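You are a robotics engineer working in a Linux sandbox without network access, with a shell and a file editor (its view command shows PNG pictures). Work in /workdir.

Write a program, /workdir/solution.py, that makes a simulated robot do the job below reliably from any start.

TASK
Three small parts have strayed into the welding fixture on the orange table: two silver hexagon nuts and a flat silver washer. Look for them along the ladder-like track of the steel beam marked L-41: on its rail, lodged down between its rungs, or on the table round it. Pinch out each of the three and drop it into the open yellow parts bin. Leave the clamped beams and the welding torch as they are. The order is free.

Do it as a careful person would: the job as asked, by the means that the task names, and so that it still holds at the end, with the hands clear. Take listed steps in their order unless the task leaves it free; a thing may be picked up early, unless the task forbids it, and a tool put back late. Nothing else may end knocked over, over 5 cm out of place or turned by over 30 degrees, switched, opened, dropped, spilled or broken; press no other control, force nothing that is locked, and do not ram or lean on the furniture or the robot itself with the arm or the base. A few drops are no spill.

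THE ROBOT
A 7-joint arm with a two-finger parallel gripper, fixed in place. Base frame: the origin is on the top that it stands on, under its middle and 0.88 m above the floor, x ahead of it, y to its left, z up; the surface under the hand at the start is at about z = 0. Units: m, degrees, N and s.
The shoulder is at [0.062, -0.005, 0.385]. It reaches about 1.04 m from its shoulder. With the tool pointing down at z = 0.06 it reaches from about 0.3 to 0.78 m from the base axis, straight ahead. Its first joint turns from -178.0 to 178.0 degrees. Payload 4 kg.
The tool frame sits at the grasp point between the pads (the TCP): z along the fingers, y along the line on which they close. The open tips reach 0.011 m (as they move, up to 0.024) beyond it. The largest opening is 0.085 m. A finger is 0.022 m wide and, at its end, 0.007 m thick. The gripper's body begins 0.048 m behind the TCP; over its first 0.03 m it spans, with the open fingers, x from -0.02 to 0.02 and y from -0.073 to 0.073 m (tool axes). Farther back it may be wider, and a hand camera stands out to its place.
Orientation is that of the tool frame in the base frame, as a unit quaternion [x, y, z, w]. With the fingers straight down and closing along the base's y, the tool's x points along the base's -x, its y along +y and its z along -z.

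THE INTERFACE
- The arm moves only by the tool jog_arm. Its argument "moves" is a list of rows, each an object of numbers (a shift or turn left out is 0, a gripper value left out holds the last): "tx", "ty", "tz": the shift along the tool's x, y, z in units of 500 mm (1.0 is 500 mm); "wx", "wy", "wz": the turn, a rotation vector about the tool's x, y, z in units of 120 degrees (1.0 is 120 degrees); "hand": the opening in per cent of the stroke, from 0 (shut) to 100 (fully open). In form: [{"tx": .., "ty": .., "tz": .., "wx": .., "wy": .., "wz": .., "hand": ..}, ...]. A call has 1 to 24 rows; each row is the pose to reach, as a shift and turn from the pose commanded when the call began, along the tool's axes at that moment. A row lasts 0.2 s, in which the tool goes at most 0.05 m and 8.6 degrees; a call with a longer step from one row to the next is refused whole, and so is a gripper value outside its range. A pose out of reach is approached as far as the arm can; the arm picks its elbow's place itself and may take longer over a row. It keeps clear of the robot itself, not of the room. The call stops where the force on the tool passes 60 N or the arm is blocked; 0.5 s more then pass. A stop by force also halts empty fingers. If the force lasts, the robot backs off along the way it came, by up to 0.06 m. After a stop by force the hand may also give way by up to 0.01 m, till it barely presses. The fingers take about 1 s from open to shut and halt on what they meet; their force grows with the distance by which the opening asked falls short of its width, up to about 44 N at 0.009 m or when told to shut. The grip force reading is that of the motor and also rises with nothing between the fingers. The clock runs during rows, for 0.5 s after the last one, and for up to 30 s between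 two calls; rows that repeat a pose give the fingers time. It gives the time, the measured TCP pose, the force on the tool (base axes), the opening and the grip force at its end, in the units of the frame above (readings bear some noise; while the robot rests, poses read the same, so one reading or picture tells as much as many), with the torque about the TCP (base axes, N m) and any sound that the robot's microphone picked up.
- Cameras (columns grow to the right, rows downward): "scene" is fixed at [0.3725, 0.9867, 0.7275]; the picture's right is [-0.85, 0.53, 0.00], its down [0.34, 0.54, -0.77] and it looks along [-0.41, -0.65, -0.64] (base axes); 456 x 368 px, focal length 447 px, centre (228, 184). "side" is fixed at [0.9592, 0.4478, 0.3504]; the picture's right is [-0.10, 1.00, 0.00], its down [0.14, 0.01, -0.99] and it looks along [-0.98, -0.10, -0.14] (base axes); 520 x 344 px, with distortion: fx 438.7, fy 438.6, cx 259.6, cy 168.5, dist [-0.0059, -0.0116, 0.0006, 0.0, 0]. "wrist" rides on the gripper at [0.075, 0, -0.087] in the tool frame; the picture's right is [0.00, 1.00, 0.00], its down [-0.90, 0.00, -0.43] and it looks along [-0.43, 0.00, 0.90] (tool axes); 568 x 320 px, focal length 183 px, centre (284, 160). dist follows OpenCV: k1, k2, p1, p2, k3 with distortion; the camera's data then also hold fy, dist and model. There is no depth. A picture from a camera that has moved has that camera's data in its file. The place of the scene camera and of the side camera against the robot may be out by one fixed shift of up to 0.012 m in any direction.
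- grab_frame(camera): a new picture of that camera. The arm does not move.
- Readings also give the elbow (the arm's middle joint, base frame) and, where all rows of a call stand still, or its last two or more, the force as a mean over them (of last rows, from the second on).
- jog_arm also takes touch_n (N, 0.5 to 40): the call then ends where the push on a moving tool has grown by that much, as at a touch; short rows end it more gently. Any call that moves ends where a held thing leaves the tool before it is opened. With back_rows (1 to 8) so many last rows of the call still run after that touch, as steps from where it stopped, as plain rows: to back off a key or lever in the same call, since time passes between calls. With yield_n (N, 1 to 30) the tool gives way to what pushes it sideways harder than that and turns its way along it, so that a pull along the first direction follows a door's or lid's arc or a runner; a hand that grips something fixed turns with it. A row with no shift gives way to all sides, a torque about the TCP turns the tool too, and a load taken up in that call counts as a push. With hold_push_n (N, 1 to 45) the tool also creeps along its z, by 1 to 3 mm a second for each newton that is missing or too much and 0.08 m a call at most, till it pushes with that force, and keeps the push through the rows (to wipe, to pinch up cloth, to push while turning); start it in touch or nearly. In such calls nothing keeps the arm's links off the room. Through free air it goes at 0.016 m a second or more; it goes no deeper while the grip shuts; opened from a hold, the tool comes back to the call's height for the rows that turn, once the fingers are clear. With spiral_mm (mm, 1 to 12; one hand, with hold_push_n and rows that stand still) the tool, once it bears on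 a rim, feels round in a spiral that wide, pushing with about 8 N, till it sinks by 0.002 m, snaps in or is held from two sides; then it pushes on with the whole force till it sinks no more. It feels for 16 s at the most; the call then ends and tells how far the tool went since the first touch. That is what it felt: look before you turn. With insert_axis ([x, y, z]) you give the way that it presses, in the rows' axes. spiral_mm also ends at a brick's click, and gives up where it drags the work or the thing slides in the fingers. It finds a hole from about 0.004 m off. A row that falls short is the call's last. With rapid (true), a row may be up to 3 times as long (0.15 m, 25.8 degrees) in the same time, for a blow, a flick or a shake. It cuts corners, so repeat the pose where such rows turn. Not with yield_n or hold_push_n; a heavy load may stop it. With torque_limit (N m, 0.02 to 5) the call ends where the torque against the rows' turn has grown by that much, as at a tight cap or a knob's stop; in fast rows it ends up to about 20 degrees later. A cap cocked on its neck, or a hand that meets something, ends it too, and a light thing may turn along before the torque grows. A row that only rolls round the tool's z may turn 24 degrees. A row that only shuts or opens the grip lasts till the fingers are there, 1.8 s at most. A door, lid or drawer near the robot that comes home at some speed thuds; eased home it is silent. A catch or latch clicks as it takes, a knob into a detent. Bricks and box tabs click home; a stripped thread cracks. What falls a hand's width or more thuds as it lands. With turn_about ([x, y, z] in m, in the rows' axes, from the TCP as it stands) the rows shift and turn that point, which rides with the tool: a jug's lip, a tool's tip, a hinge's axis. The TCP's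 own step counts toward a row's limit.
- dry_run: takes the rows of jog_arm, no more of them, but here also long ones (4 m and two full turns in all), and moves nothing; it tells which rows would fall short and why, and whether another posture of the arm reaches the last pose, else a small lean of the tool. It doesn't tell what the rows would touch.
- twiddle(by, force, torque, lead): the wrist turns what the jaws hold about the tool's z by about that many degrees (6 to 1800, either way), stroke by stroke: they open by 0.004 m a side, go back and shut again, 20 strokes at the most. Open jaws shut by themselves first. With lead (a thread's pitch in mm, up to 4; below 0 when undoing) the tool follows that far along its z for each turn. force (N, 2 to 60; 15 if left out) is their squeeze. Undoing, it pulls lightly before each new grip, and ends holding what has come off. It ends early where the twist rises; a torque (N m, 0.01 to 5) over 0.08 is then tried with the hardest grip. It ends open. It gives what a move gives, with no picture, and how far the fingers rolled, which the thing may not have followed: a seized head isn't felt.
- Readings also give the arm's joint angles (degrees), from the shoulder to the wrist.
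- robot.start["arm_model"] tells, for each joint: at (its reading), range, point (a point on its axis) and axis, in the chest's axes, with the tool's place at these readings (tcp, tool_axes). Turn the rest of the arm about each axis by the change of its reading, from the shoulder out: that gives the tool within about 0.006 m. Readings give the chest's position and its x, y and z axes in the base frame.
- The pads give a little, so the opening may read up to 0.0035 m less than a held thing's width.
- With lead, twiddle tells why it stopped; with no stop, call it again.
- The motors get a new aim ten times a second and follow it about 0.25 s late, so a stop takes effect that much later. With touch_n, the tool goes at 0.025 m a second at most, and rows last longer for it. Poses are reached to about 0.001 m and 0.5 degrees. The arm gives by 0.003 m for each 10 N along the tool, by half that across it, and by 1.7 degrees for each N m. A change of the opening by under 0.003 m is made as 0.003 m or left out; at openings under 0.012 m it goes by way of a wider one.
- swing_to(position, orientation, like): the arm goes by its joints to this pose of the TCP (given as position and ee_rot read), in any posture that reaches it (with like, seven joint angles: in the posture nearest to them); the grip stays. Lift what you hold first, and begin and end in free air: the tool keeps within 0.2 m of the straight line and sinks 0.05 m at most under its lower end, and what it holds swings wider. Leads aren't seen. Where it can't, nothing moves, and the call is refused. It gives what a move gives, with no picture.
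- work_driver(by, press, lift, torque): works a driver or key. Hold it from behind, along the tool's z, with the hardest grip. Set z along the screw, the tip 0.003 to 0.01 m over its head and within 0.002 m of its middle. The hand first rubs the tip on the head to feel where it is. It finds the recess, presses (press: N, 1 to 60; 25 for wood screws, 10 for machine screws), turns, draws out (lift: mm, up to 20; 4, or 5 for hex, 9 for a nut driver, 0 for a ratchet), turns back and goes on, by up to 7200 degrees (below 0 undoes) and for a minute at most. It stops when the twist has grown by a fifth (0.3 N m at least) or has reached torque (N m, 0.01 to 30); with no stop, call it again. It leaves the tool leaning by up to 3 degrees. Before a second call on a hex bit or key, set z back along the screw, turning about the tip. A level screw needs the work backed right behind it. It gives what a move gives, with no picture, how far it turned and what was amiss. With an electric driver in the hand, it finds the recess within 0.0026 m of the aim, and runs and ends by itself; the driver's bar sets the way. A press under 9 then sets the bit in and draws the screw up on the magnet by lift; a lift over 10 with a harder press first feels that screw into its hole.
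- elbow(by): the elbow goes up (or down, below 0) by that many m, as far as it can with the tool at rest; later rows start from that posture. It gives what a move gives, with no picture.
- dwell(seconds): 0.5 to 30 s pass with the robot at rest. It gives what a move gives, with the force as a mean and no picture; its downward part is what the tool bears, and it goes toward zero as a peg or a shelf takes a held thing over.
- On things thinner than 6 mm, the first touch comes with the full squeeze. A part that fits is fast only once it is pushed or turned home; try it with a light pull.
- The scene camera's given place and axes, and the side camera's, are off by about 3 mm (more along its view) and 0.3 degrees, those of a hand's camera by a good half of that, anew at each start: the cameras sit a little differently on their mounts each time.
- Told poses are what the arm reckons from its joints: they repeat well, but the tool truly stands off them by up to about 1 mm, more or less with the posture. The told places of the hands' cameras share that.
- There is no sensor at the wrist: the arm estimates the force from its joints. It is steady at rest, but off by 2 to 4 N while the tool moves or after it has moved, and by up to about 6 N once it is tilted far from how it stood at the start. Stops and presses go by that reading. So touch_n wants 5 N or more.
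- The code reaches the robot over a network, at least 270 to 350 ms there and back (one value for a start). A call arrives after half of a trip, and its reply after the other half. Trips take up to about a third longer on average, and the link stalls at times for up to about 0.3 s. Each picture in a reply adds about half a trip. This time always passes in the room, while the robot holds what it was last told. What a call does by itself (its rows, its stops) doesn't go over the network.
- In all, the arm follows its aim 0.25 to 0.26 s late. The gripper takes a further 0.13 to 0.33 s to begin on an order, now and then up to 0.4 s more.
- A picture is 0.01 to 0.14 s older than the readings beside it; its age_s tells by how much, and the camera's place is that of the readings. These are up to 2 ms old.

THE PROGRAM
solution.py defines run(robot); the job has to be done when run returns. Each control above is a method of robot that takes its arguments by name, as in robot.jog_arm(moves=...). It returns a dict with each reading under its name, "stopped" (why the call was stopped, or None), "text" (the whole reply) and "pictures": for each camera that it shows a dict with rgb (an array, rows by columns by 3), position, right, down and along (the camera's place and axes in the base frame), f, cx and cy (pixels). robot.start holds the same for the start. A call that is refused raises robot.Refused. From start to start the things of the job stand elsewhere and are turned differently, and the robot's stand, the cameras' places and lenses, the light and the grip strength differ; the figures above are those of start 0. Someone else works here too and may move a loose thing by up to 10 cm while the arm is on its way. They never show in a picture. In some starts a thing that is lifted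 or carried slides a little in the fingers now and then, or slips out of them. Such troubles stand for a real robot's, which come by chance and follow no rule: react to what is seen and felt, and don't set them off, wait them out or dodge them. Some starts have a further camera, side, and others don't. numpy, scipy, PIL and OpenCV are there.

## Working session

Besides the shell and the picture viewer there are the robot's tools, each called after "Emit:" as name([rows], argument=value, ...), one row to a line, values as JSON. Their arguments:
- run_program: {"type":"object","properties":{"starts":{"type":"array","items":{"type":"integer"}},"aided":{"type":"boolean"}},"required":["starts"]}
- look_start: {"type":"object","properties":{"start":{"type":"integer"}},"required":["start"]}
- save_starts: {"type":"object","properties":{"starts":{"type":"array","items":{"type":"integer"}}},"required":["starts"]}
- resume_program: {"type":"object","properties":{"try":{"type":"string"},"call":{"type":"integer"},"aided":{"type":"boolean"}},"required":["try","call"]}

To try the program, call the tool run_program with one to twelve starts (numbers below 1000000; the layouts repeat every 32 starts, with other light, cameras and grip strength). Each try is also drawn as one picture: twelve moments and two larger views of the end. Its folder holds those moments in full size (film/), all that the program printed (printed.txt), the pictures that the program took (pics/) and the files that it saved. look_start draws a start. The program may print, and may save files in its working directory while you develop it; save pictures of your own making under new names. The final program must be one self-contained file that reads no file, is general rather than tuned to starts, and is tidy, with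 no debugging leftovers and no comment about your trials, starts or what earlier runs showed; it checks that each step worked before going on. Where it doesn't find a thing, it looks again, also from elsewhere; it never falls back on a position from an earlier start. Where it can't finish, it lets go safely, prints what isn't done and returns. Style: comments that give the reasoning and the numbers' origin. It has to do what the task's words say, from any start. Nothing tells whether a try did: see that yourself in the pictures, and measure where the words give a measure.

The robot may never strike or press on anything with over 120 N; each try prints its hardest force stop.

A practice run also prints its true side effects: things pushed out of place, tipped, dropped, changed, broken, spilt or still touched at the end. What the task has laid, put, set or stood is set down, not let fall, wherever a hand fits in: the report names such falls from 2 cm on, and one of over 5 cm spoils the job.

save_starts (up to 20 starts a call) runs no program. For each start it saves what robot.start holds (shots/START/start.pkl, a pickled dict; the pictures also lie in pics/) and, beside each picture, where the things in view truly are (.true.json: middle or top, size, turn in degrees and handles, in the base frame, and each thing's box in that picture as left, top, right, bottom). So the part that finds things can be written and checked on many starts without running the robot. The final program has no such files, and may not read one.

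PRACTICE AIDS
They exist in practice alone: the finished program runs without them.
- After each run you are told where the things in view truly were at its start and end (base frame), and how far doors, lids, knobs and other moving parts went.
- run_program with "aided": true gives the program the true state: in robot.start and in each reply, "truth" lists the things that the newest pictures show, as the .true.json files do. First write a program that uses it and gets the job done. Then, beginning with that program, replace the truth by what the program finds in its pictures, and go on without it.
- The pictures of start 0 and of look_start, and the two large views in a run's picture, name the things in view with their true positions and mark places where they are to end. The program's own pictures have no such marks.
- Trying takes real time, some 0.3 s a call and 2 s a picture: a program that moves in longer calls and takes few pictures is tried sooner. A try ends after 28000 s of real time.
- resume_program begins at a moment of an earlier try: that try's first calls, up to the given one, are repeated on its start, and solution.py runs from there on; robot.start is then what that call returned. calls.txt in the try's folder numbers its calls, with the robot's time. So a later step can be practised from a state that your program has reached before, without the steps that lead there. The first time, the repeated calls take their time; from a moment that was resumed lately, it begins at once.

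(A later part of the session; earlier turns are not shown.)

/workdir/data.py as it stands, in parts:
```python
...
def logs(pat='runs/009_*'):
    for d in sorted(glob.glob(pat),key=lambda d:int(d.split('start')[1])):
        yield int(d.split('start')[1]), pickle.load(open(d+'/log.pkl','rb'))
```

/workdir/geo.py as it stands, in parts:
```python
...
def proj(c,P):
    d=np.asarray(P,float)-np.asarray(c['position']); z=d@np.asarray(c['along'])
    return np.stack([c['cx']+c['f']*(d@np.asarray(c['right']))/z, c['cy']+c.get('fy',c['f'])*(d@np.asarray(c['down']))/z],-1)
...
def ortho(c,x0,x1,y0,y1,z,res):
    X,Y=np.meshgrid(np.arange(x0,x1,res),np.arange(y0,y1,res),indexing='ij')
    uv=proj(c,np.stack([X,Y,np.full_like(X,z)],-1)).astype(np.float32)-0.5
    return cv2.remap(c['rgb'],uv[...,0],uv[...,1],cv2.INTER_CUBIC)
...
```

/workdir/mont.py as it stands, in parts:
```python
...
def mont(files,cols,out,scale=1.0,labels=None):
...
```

View /workdir/my/a.png

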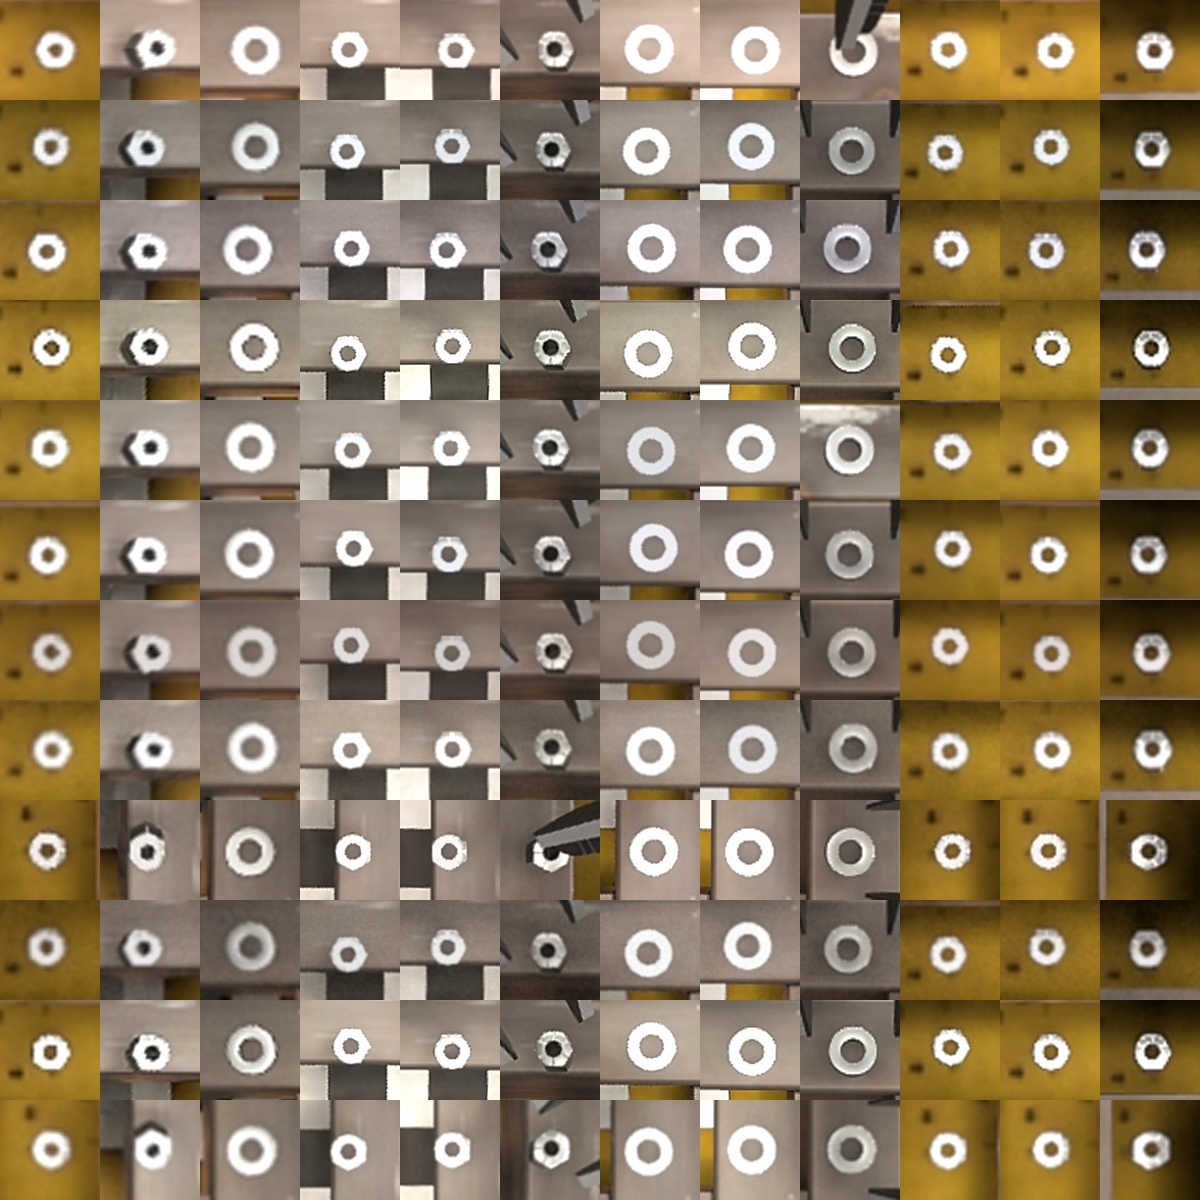

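```bash
cd /workdir; python3 -c "
from geo import *; from data import *; from mont import *
ims=[]
for s,L in logs():
    if s not in (2,4,9,25,30): continue
    D={n:o['pictures'][c]['rgb'][:,:,::-1].copy() for n,c,o in L}
    ims+=[D['high'],D['washer_bin'],D['bin']]
mont(ims,3,'my/a.png',1.0)
"
```

```text
(no output)
```

View /workdir/my/a.png

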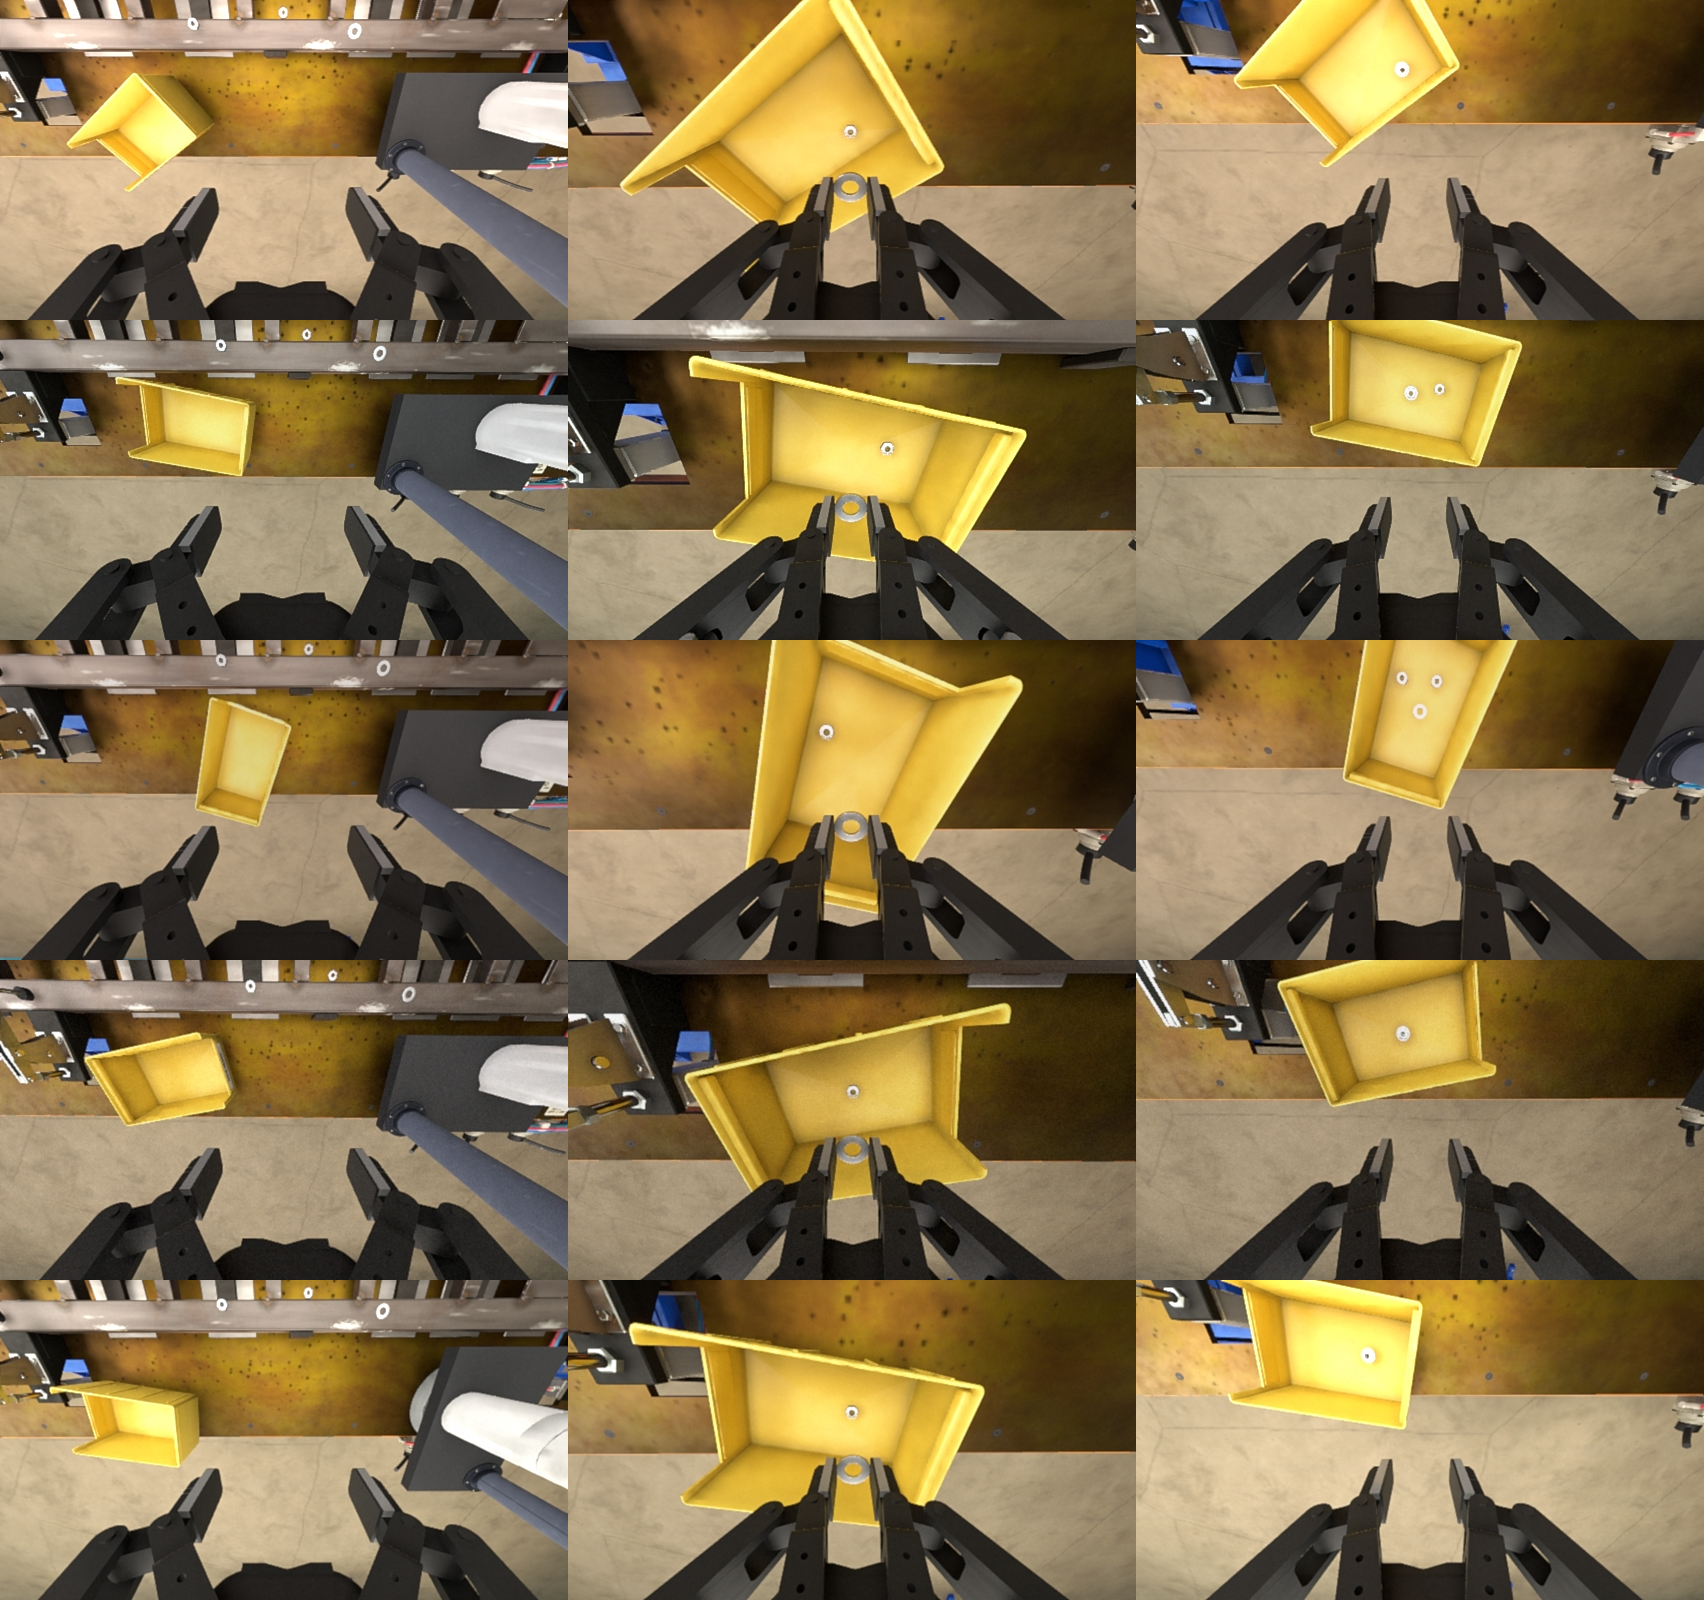

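```bash
cd /workdir; cat > t1.py <<'E'
from geo import *; from data import *; from mont import *
ims=[]
def draw(p,t,k=2.5):
    im=cv2.resize(p['rgb'][:,:,::-1],None,fx=k,fy=k,interpolation=cv2.INTER_CUBIC)
    a=np.radians(t['yaw']); R=np.array([[np.cos(a),-np.sin(a),0],[np.sin(a),np.cos(a),0],[0,0,1]])
    c=np.array(t['centre'])*[1,1,0]; w,l=0.075,0.1175
    for path,col in (([(-w,-l,.07),(-w,-l,.125),(-w,l,.125),(w,l,.125),(w,-l,.125),(w,-l,.07),(-w,-l,.07)],(255,0,0)),([(-w,-l,0),(-w,l,0),(w,l,0),(w,-l,0),(-w,-l,0)],(0,0,255))):
        uv=proj(p,np.array(path)@R.T+c)*k
        cv2.polylines(im,[np.int32(uv*16)],False,col,1,cv2.LINE_AA,4)
    m=proj(p,c+[0,0,.06])*k; x,y=int(max(0,m[0]-300)),int(max(0,m[1]-220))
    return im[y:y+440,x:x+600]
for s,L in logs():
    if s not in (2,25): continue
    for n,c,o in L:
        if n in('high','bin','end'):
            t=[t for t in o['truth'] if t['name']=='parts bin'][0]
            ims.append(draw(o['pictures'][c],t,2.5 if n=='bin' else 3.5))
mont(ims,3,'my/a.png',1.0)
E
python3 t1.py
```

```text
(no output)
```

View /workdir/my/a.png

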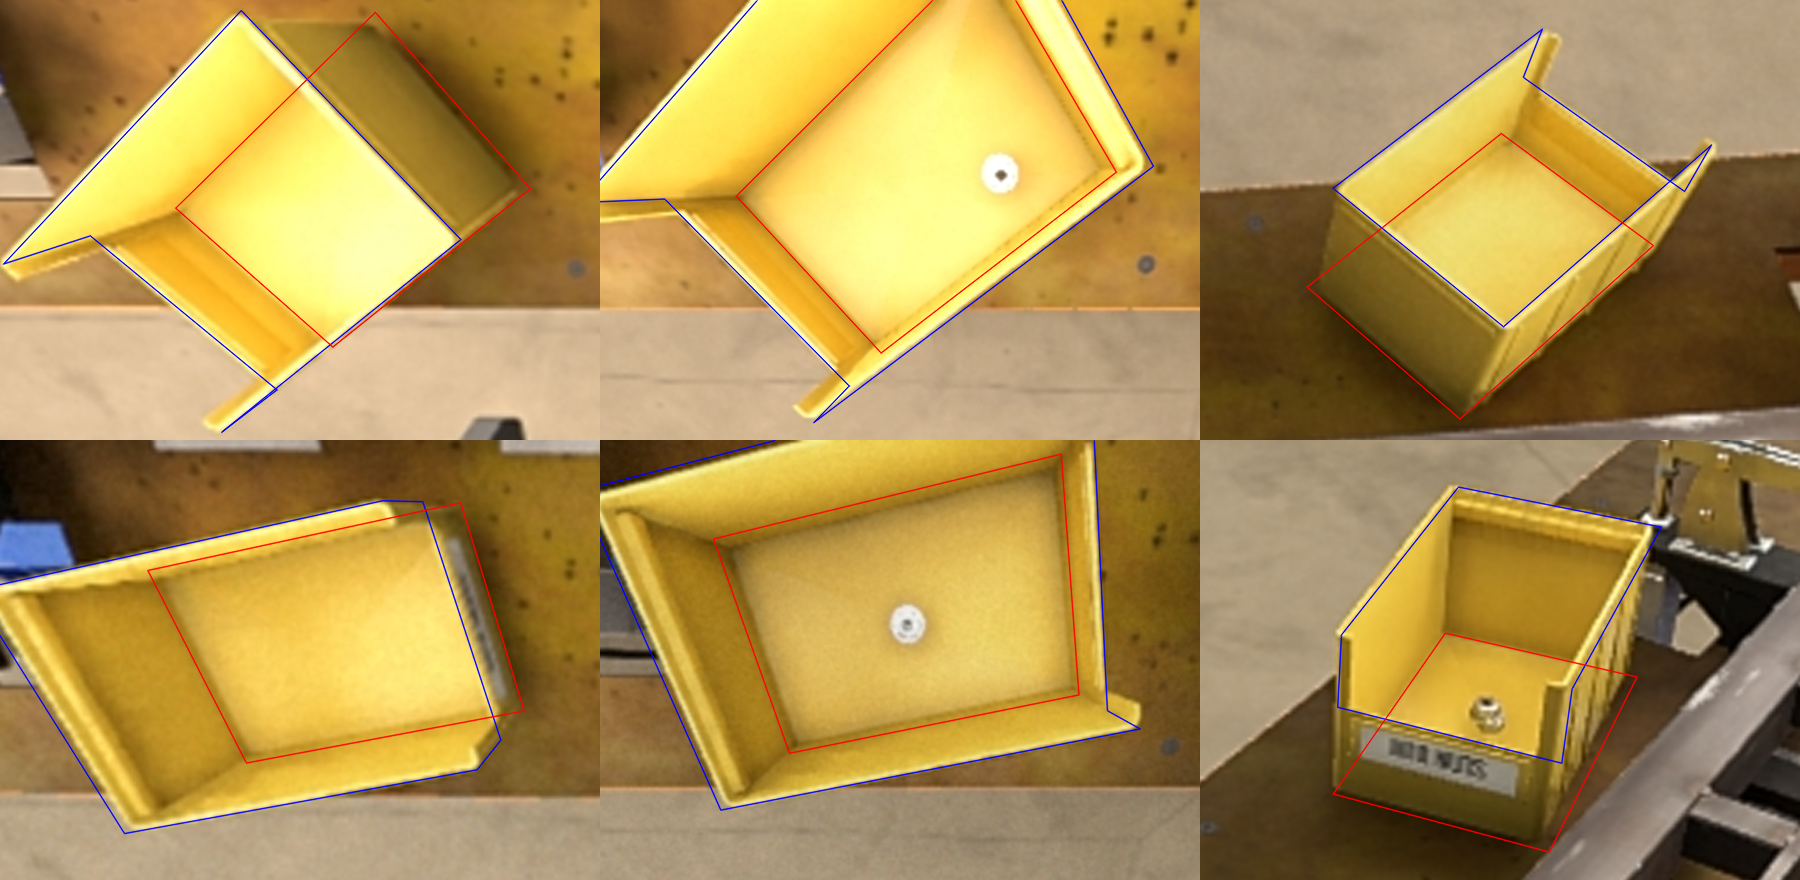

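```bash
cd /workdir; for d in runs/009_*; do awk '/^washer_b/{on=1} on&&/^(shut|lift|overbin|down) /{gsub(/[][,]/,""); printf "%s %s/%s fz%s  ",$1,$9*1000,$10,$8} on&&/^open/{on=0; print ""}' $d/log.txt; done; cat runs/009_start9/log.txt | tail -6 | cut -c1-260; grep -h -E "^(high|nut_a|washer_a|washer_b)" runs/009_start{24,29}/log.txt | cut -c1-170
```

```text
shut 23.9/1.9 fz0.3  lift 23.9/1.9 fz-1.8  overbin 23.9/2.3 fz-0.7  down 23.9/2.1 fz0.5  
shut 24/1.9 fz1.1  lift 24/1.2 fz-1.5  overbin 24/0.7 fz-0.3  down 24/1.6 fz2.1  
shut 24.1/1.5 fz1.4  lift 24.1/1.7 fz-0.9  overbin 24.1/1.6 fz-1.2  down 24.1/1.6 fz-1.2  
shut 23.9/3.4 fz0.2  lift 23.9/2.8 fz-0.4  overbin 23.9/2.6 fz-1.4  down 23.9/3.2 fz-0.3  
shut 24/1.8 fz1.0  lift 24/1.9 fz-2.0  overbin 24/2.3 fz-0.8  down 24/2.2 fz-0.7  
shut 24/1.6 fz3.1  lift 24/2.0 fz-0.8  overbin 24/2.4 fz-0.4  down 24/2.1 fz2.6  
shut 24.1/1.9 fz1.8  lift 24.1/1.7 fz-1.2  overbin 24.1/1.8 fz0.4  down 24.1/1.9 fz1.3  
shut 24/1.6 fz1.0  lift 24/1.9 fz-0.8  overbin 24/1.1 fz0.6  down 24/2.0 fz2.2  
shut 24/1.5 fz3.1  lift 24/2.3 fz0.7  overbin 24/1.8 fz0.9  down 24/1.7 fz2.3  
shut 24/5.1 fz4.4  lift 24/5.3 fz-0.6  overbin 24/5.0 fz1.0  down 24/5.1 fz1.3  
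shut 24/2.0 fz2.1  lift 24/2.1 fz-0.3  overbin 24/2.2 fz0.2  down 24/1.9 fz0.3  
shut 24/2.0 fz1.0  lift 24/1.0 fz-0.6  overbin 24/1.8 fz0.8  down 24/0.7 fz-1.4  
shut 93.5 [0.2354, 0.3988, 0.0241] [2.0, 1.6, 2.1] 0.0189 30.3 [67, 54, 2, 108, -4, 18, -63] None []
lift 95.9 [0.2352, 0.3983, 0.1695] [0.8, 2.3, -0.6] 0.0189 31.1 [68, 35, 3, 107, -3, 38, -64] None []
overbin 98.6 [0.0066, 0.5432, 0.1706] [0.4, 0.7, 1.0] 0.0 24.8 [99, 46, 5, 84, -5, 51, -92] stopped in row 7: the held thing left the tool; the commanded pose is now the measured one ['heard: thud']
down 100.3 [0.0062, 0.5441, 0.1304] [0.4, 0.1, -0.2] 0.0 24.9 [98, 49, 5, 85, -5, 46, -91] None []
open 102.0 [0.0064, 0.5438, 0.13] [0.5, 0.0, -0.2] 0.0399 0.1 [98, 49, 5, 85, -5, 46, -91] None []
bin 105.1 [-0.0693, 0.5447, 0.2803] [0.5, 1.3, -1.1] 0.0399 0.1 [106, 40, 6, 73, -4, 68, -100] None []
high 8.3 [0.4508, -0.0453, 0.4001] [-0.7, 0.7, -0.9] 0.0853 0.1 [6, 13, 16, 94, -4, 74, -79] None []
nut_a 18.9 [0.528, -0.2676, 0.1605] [-2.0, 0.7, 0.4] 0.0853 0.0 [-41, 48, -20, 85, 19, 51, 76] None []
washer_a 49.2 [0.2277, -0.2556, 0.1606] [-1.1, 1.0, -0.4] 0.0403 0.0 [-72, 28, -20, 131, 23, 24, 93] None []
washer_b 56.1 [0.2656, -0.1171, 0.1599] [-0.5, 0.5, -1.1] 0.0403 0.0 [-12, 23, 22, 144, -31, 16, -27] None []
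nut_a 81.3 [0.3625, -0.2985, 0.1597] [1.5, 2.0, -1.2] 0.04 0.0 [-53, 37, -12, 109, 12, 36, 94] None []
high 6.7 [0.0452, 0.4493, 0.3998] [0.6, 2.1, 0.4] 0.0851 0.0 [82, 21, -13, 83, 5, 77, -96] None []
nut_a 17.7 [0.2673, 0.4787, 0.1599] [0.3, 1.2, -0.1] 0.0851 0.0 [42, 52, -42, 89, 41, 54, 52] None []
washer_a 50.2 [0.2546, 0.1763, 0.1607] [0.3, 1.1, 0.3] 0.0405 0.1 [11, 30, -40, 138, 47, 26, 58] None []
washer_b 56.1 [0.1174, 0.2155, 0.1607] [2.6, 0.8, -1.7] 0.0405 0.0 [53, 24, -28, 145, 42, 18, -120] None []
nut_a 82.1 [0.2988, 0.3118, 0.1597] [0.6, 2.6, -0.6] 0.0396 0.1 [19, 45, -51, 114, 50, 45, 51] None []
```

```bash
cd /workdir && ls && cat lib0.py && cat geo.py && cat mont.py && cat data.py && cat solution.py | tail -n +60
```

```text
data.py
geo.py
lib0.py
lives.py
mont.py
my
pics
runs
shots
solution.py
start0
summ.py
t1.py
import numpy as np, pickle, time, cv2
from scipy.spatial.transform import Rotation as Rot
def down(yaw):
    """tool pointing down, camera side (tool x) toward yaw degrees"""
    c,s=np.cos(np.radians(yaw)),np.sin(np.radians(yaw))
    x=np.array([c,s,0.]); z=np.array([0,0,-1.])
    return np.column_stack([x,np.cross(z,x),z])
class Arm:
    def __init__(s,robot):
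        s.r=robot; s.last=robot.start; s.p=np.array(robot.start['position']); s.R=Rot.from_quat(robot.start['ee_rot']).as_matrix(); s.log=[]
    def take(s,o):
        s.last=o; s.p=np.array(o['position']); s.R=Rot.from_quat(o['ee_rot']).as_matrix(); return o
    def rows(s,p,R,step=0.04,turn=8.,hand=None):
        d=s.R.T@(np.array(p)-s.p); w=Rot.from_matrix(s.R.T@R).as_rotvec(degrees=True)
        n=max(1,int(np.ceil(max(np.linalg.norm(d)/step,np.linalg.norm(w)/turn))))
        out=[]
        for k in range(1,n+1):
            r=dict(zip(['tx','ty','tz','wx','wy','wz'],[float(v) for v in list(d*k/n/0.5)+list(w*k/n/120)]))
            if hand is not None: r['hand']=hand
            out.append(r)
        return out
    def go(s,p,R=None,hand=None,step=0.04,**kw):
        R=s.R if R is None else R
        while True:
            rows=s.rows(p,R,step=step,hand=hand)
            o=s.take(s.r.jog_arm(moves=rows[:24],**kw))
            if len(rows)<=24 or o['stopped']: return o
    def shot(s,name,cam='wrist'):
        o=s.r.grab_frame(camera=cam)
        s.log.append((name,cam,o))
        return o['pictures'][cam]
    def save(s,f='log.pkl'):
        pickle.dump(s.log,open(f,'wb'))
import numpy as np, cv2, json, pickle
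def proj(c,P):
    d=np.asarray(P,float)-np.asarray(c['position']); z=d@np.asarray(c['along'])
    return np.stack([c['cx']+c['f']*(d@np.asarray(c['right']))/z, c['cy']+c.get('fy',c['f'])*(d@np.asarray(c['down']))/z],-1)
def ray(c,u,v):
    d=np.asarray(c['along'])+(u-c['cx'])/c['f']*np.asarray(c['right'])+(v-c['cy'])/c['f']*np.asarray(c['down']); return d/np.linalg.norm(d)
def onz(c,u,v,z):
    d=ray(c,u,v); p=np.asarray(c['position']); return p+d*(z-p[2])/d[2]
def ortho(c,x0,x1,y0,y1,z,res):
    X,Y=np.meshgrid(np.arange(x0,x1,res),np.arange(y0,y1,res),indexing='ij')
    uv=proj(c,np.stack([X,Y,np.full_like(X,z)],-1)).astype(np.float32)-0.5
    return cv2.remap(c['rgb'],uv[...,0],uv[...,1],cv2.INTER_CUBIC)
def grid(im,x0,x1,y0,y1,res,step=0.01):
    im=im.copy()
    for x in np.arange(np.ceil(x0/step)*step,x1,step):
        r=int(round((x-x0)/res)); cv2.line(im,(0,r),(12,r),(0,255,0),1); cv2.putText(im,f'{x*1000:.0f}',(14,r+4),cv2.FONT_HERSHEY_SIMPLEX,0.35,(0,255,0),1)
    for y in np.arange(np.ceil(y0/step/2)*step*2,y1,step*2):
        r=int(round((y-y0)/res)); cv2.line(im,(r,0),(r,12),(0,255,0),1); cv2.putText(im,f'{y*1000:.0f}',(r-10,24),cv2.FONT_HERSHEY_SIMPLEX,0.35,(0,255,0),1)
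    return im
def tri(obs):
    A=np.zeros((3,3)); b=np.zeros(3)
    for c,u,v in obs:
        d=ray(c,u,v); M=np.eye(3)-np.outer(d,d); A+=M; b+=M@np.asarray(c['position'])
    return np.linalg.solve(A,b)
def start(s): return pickle.load(open(f'shots/{s}/start.pkl','rb'))
import cv2,sys,numpy as np
def mont(files,cols,out,scale=1.0,labels=None):
    ims=[cv2.imread(f) if isinstance(f,str) else f for f in files]
    if scale!=1: ims=[cv2.resize(i,None,fx=scale,fy=scale,interpolation=cv2.INTER_CUBIC if scale>1 else cv2.INTER_AREA) for i in ims]
    h=max(i.shape[0] for i in ims); w=max(i.shape[1] for i in ims)
    rows=(len(ims)+cols-1)//cols
    M=np.zeros((rows*h,cols*w,3),np.uint8)
    for k,i in enumerate(ims):
        i=i.copy()
        if labels: cv2.putText(i,str(labels[k]),(3,14),cv2.FONT_HERSHEY_SIMPLEX,0.5,(0,255,0),1)
        M[k//cols*h:k//cols*h+i.shape[0],k%cols*w:k%cols*w+i.shape[1]]=i
    cv2.imwrite(out,M)
import pickle,glob,numpy as np
def logs(pat='runs/009_*'):
    for d in sorted(glob.glob(pat),key=lambda d:int(d.split('start')[1])):
        yield int(d.split('start')[1]), pickle.load(open(d+'/log.pkl','rb'))
        t=min(c,key=lambda t:np.linalg.norm(np.array(t['centre'])-p))
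        if np.linalg.norm(np.array(t['centre'])-p)>0.002: event('MOVED',a.log[-1][0],name,p,t['centre'],t['yaw'],t['tilt'])
        return np.array(t['centre'])
    B=np.array(binn['centre'])
    look(along*0.45+across*0.12,0.40,y0,'high'); B=near('parts bin',B)
    look(along*0.35+across*0.24,0.25,y0,'survey1')
    look(along*0.6+across*0.24,0.25,y0,'survey2'); B=near('parts bin',B)
    try:
      for t in sorted(parts,key=lambda t:-t['centre'][2]):
        p=np.array(t['centre']); nm=t['name']
        look(p,0.16,y0+150,nm+'_a'); p=near(nm,p)
        look(p,0.16,y0,nm+'_b'); p=near(nm,p)
        floor=0.07 if p[2]>0.05 else 0.
        w=0.032 if nm=='washer' else 0.028
        yaw=y0+(30 if nm=='nut' and floor else 0)
        off=-along*0.002 if not floor else 0
        o=goto(np.array([p[0],p[1],0.125])+off,yaw,hand=w/0.085*100); a.shot(nm+'_pre'); p=near(nm,p)
        o=a.go(np.array([p[0],p[1],floor+reach(w)+0.006])+off,down(yaw),touch_n=8); rep('low',o)
        o=a.go(a.p-[0,0,0.012],step=0.001,touch_n=5); rep('touch',o)
        if nm=='washer':
            for ask in (23.3,23.1,22.9,22.9,22.7,22.7):
                o=hand(ask)
                if 1<o['grasp_force']<7: break
                hand(28)
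        else: o=hand(0)
        rep('shut',o); a.shot(nm+'_shut'); p=near(nm,p)
        o=a.go([a.p[0],a.p[1],0.17],step=0.03); rep('lift',o); a.shot(nm+'_lift')
        if o['stopped']: event(nm,'lift',o['position'],o['stopped'][:50])
        q=B.copy(); q[2]=0.17
        r=np.hypot(q[0]-.06,q[1]); 
        if r>0.71: q[:2]=[.06,0]+(q[:2]-[.06,0])*0.71/r
        o=goto(q,yaw); rep('overbin',o); a.shot(nm+'_bin'); B=near('parts bin',B)
        if o['stopped']: event(nm,'carry',o['position'],o['stopped'][:50])
        c=min([t for t in truth() if t['name']==nm],key=lambda t:np.linalg.norm(t['centre']-a.p),default=None)
        if c is None or np.linalg.norm(c['centre']-a.p+[0,0,0.022])>0.004: event(nm,'rel',c and (c['centre'],c['tilt']),a.p,o['grip_width'])
        o=a.go([q[0],q[1],0.13]); rep('down',o)
        if o['stopped']: event(nm,'down',o['position'],o['stopped'][:50])
        o=hand(40); rep('open',o)
        o=a.go(q+[0,0,0.03]); a.shot(nm+'_after')
      look(B*[1,1,0]*min(1,0.68/np.linalg.norm(B)),0.28,y0,'bin'); a.shot('end','scene')
    finally:
        a.save()
```

View /workdir/start0/pics/000_scene.png

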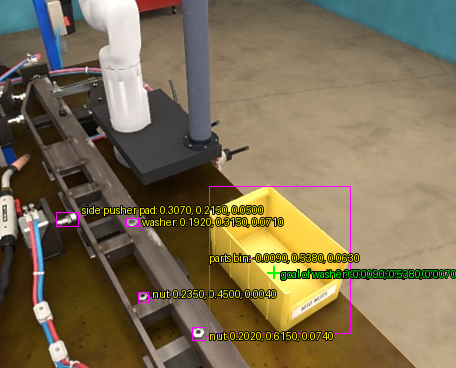

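```bash
cd /workdir && head -60 solution.py | tail -30; cat > t2.py <<'E'
from data import *; from mont import *
import cv2
for s,L in logs():
    print(s,[ (n,np.round(o['pictures'][c]['position'],3).tolist()) for n,c,o in L[:3]])
for s,L in logs():
    if s in (0,24):
        ims=[o['pictures'][c]['rgb'][...,::-1].copy() for n,c,o in L if c=='wrist'][:9]
        mont(ims,3,f'my/r{s}.png',labels=[n for n,c,o in L])
E
python3 t2.py; cat shots/0/pics/*scene.true.json | head -c 2500
```

```text
        return o['pictures'][cam]
    def save(s,f='log.pkl'):
        pickle.dump(s.log,open(f,'wb'))
def reach(w): return 0.011+np.sqrt(0.0575**2-(0.037-(0.085-w)/2)**2)-0.044
def wrap(a): return (a+180)%360-180
def run(robot):
    a=Arm(robot); f=open('log.txt','w'); ev=open('events.txt','w')
    def rep(t,o): print(t,o['time'],o['position'],o['force'],o['grip_width'],o['grasp_force'],[round(j) for j in o['joint angles']],o['stopped'],[l for l in o['text'].split('\n') if 'hear' in l],file=f,flush=True)
    def event(*x): print(a.last['time'],*x,file=ev,flush=True)
    def truth(): return a.log[-1][2]['truth']
    def hand(mm): return a.take(robot.jog_arm(moves=[{'hand':mm/.85}]))
    T=robot.start['truth']
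    parts=[t for t in T if t['name'] in('nut','washer')]
    binn=[t for t in T if t['name']=='parts bin'][0]
    A=abs(parts[0]['yaw']+90)<10
    along=np.array([0,1,0.]) if A else np.array([1,0,0.]); across=np.array([1,0,0.]) if A else np.array([0,-1,0.])
    y0=0 if A else -90
    def goto(p,yaw,hand=None):
        az0=np.degrees(np.arctan2(a.p[1],a.p[0]-.06)); az1=np.degrees(np.arctan2(p[1],p[0]-.06))
        c=az0+wrap(np.degrees(np.arctan2(a.R[1,0],a.R[0,0]))-az0); t=az1+wrap(yaw-az1)
        if abs(t-c)>150:
            a.go((a.p+np.array(p))/2,down((c+t)/2),hand=hand)
        return a.go(p,down(yaw),hand=hand)
    def look(p,h,yaw,name):
        R=down(yaw); q=np.array([p[0],p[1],h])-0.075*R[:,0]
        o=goto(q,yaw); rep(name,o); a.shot(name)
    def near(name,p):
        c=[t for t in truth() if t['name']==name and np.linalg.norm(np.array(t['centre'])-p)<0.15]
        if not c: event('not in truth',name); return np.array(p)
        t=min(c,key=lambda t:np.linalg.norm(np.array(t['centre'])-p))
2 [('high', [0.12, 0.45, 0.487]), ('survey1', [0.24, 0.35, 0.337]), ('survey2', [0.24, 0.601, 0.337])]
4 [('high', [0.12, 0.449, 0.487]), ('survey1', [0.24, 0.349, 0.339]), ('survey2', [0.241, 0.599, 0.337])]
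5 [('high', [0.12, 0.45, 0.487]), ('survey1', [0.239, 0.349, 0.336]), ('survey2', [0.239, 0.6, 0.338])]
6 [('high', [0.12, 0.45, 0.488]), ('survey1', [0.24, 0.351, 0.336]), ('survey2', [0.241, 0.601, 0.339])]
7 [('high', [0.12, 0.45, 0.488]), ('survey1', [0.241, 0.352, 0.338]), ('survey2', [0.241, 0.599, 0.337])]
8 [('high', [0.121, 0.45, 0.487]), ('survey1', [0.241, 0.349, 0.337]), ('survey2', [0.24, 0.6, 0.337])]
9 [('high', [0.12, 0.45, 0.488]), ('survey1', [0.24, 0.35, 0.338]), ('survey2', [0.24, 0.601, 0.337])]
11 [('high', [0.12, 0.451, 0.487]), ('survey1', [0.24, 0.35, 0.338]), ('survey2', [0.24, 0.602, 0.338])]
24 [('high', [0.452, -0.12, 0.487]), ('survey1', [0.35, -0.24, 0.337]), ('survey2', [0.601, -0.237, 0.338])]
25 [('high', [0.12, 0.45, 0.487]), ('survey1', [0.24, 0.35, 0.337]), ('survey2', [0.239, 0.599, 0.338])]
29 [('high', [0.12, 0.449, 0.487]), ('survey1', [0.24, 0.351, 0.34]), ('survey2', [0.239, 0.601, 0.338])]
30 [('high', [0.45, -0.12, 0.488]), ('survey1', [0.35, -0.241, 0.337]), ('survey2', [0.601, -0.24, 0.338])]
{"time_s": 0.0, "things": [{"name": "nut", "centre": [0.235, 0.45, 0.004], "size": [0.019, 0.016, 0.008], "yaw": -90.0, "tilt": 0, "foot_top_z": [0.0, 0.008], "box": [138, 292, 148, 302]}, {"name": "parts bin", "centre": [-0.009, 0.538, 0.063], "size": [0.15, 0.235, 0.125], "yaw": -178.0, "tilt": 0, "foot_top_z": [0.0, 0.125], "handles": [[-0.013, 0.652, 0.065]], "box": [209, 186, 350, 333]}, {"name": "nut", "centre": [0.202, 0.615, 0.074], "size": [0.019, 0.016, 0.008], "yaw": -90.0, "tilt": 0, "foot_top_z": [0.07, 0.078], "box": [192, 327, 205, 340]}, {"name": "washer", "centre": [0.192, 0.315, 0.071], "size": [0.024, 0.024, 0.003], "yaw": -90.0, "tilt": 0, "foot_top_z": [0.07, 0.073], "box": [126, 218, 138, 226]}, {"name": "side pusher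 pad", "centre": [0.307, 0.215, 0.05], "moves": "slides", "axis": [-1.0, 0.0, 0.0], "now": 0.001, "shut_open": [-0.022, 0.003], "box": [56, 212, 78, 226]}]}
```

View /workdir/my/r24.png

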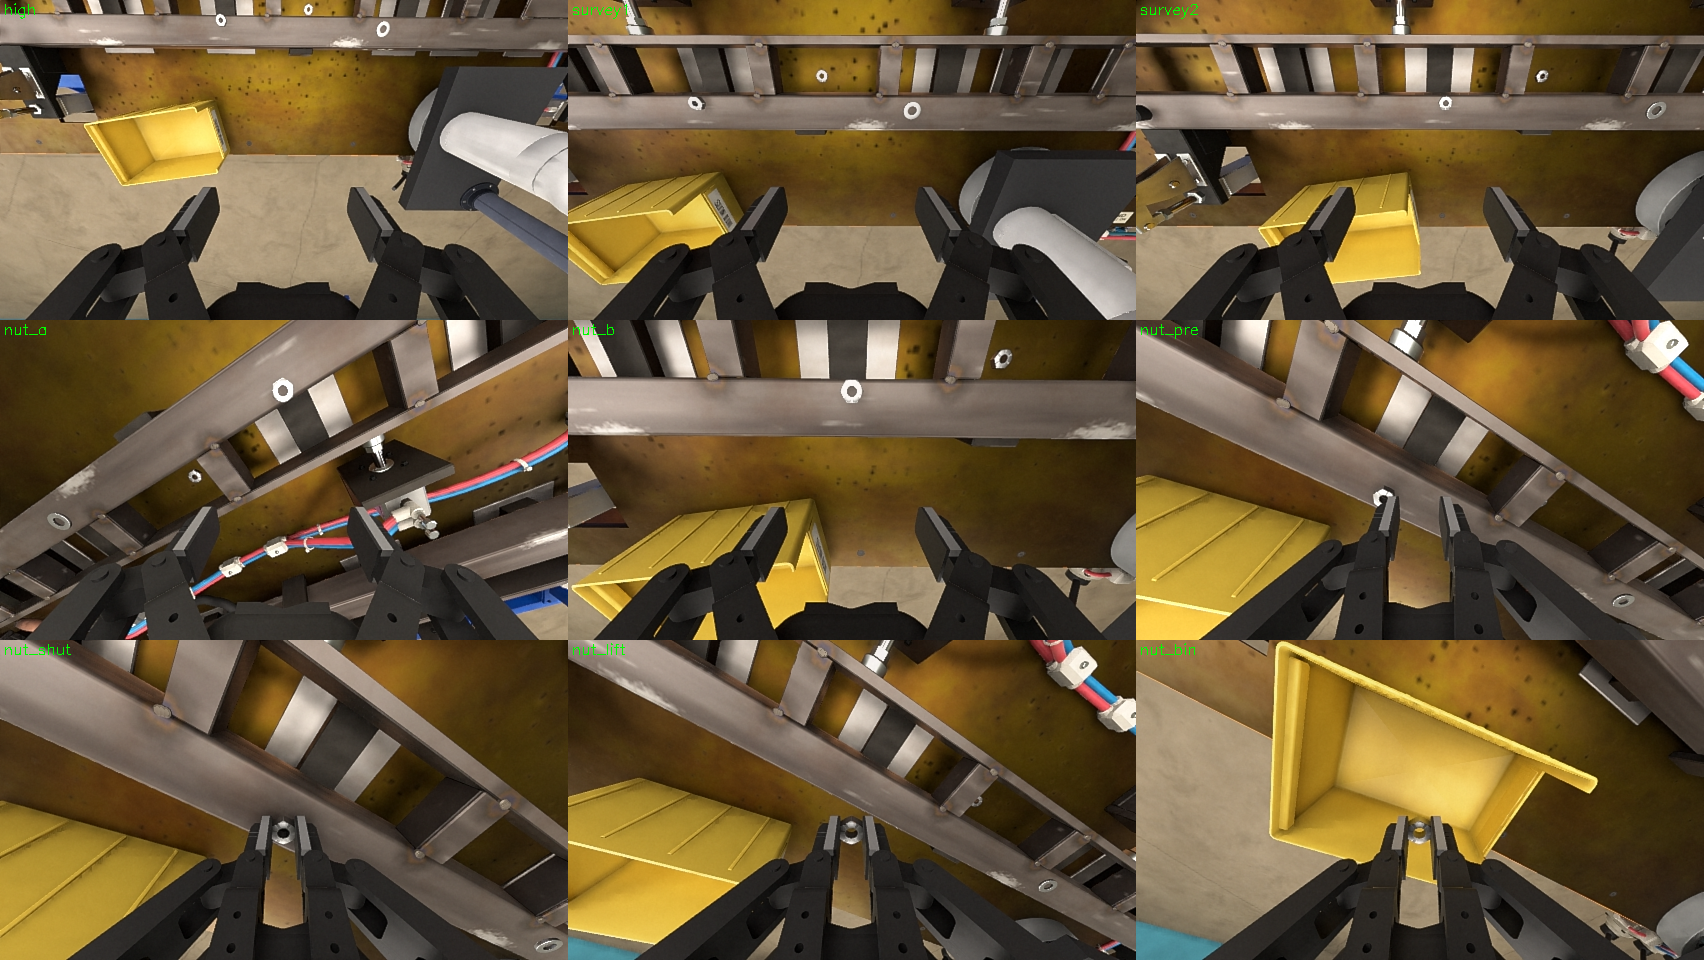

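```bash
cd /workdir && cat > t2.py <<'E'
from data import *; from mont import *; from geo import *
import cv2
ims=[];lab=[]
for s,L in logs():
    if s not in (2,5,8,25,29,30): continue
    for n,c,o in L:
        if n in('high','washer_bin','bin'):
            b=[t for t in o['truth'] if t['name']=='parts bin'][0]; x,y,_=b['centre']
            im=ortho(o['pictures'][c],x-.16,x+.16,y-.16,y+.16,0.125,0.00125).astype(np.float32)
            Y=np.minimum(im[...,0],im[...,1])-im[...,2]*0.5
            th=cv2.morphologyEx(Y,cv2.MORPH_TOPHAT,cv2.getStructuringElement(cv2.MORPH_ELLIPSE,(11,11)))
            ims+= [im[...,::-1].astype(np.uint8),cv2.cvtColor(np.clip(th*5,0,255).astype(np.uint8),cv2.COLOR_GRAY2BGR)]; lab+=[f'{s}{n}','']
mont(ims,6,'my/a.png',labels=lab)
E
python3 t2.py
```

```text
(no output)
```

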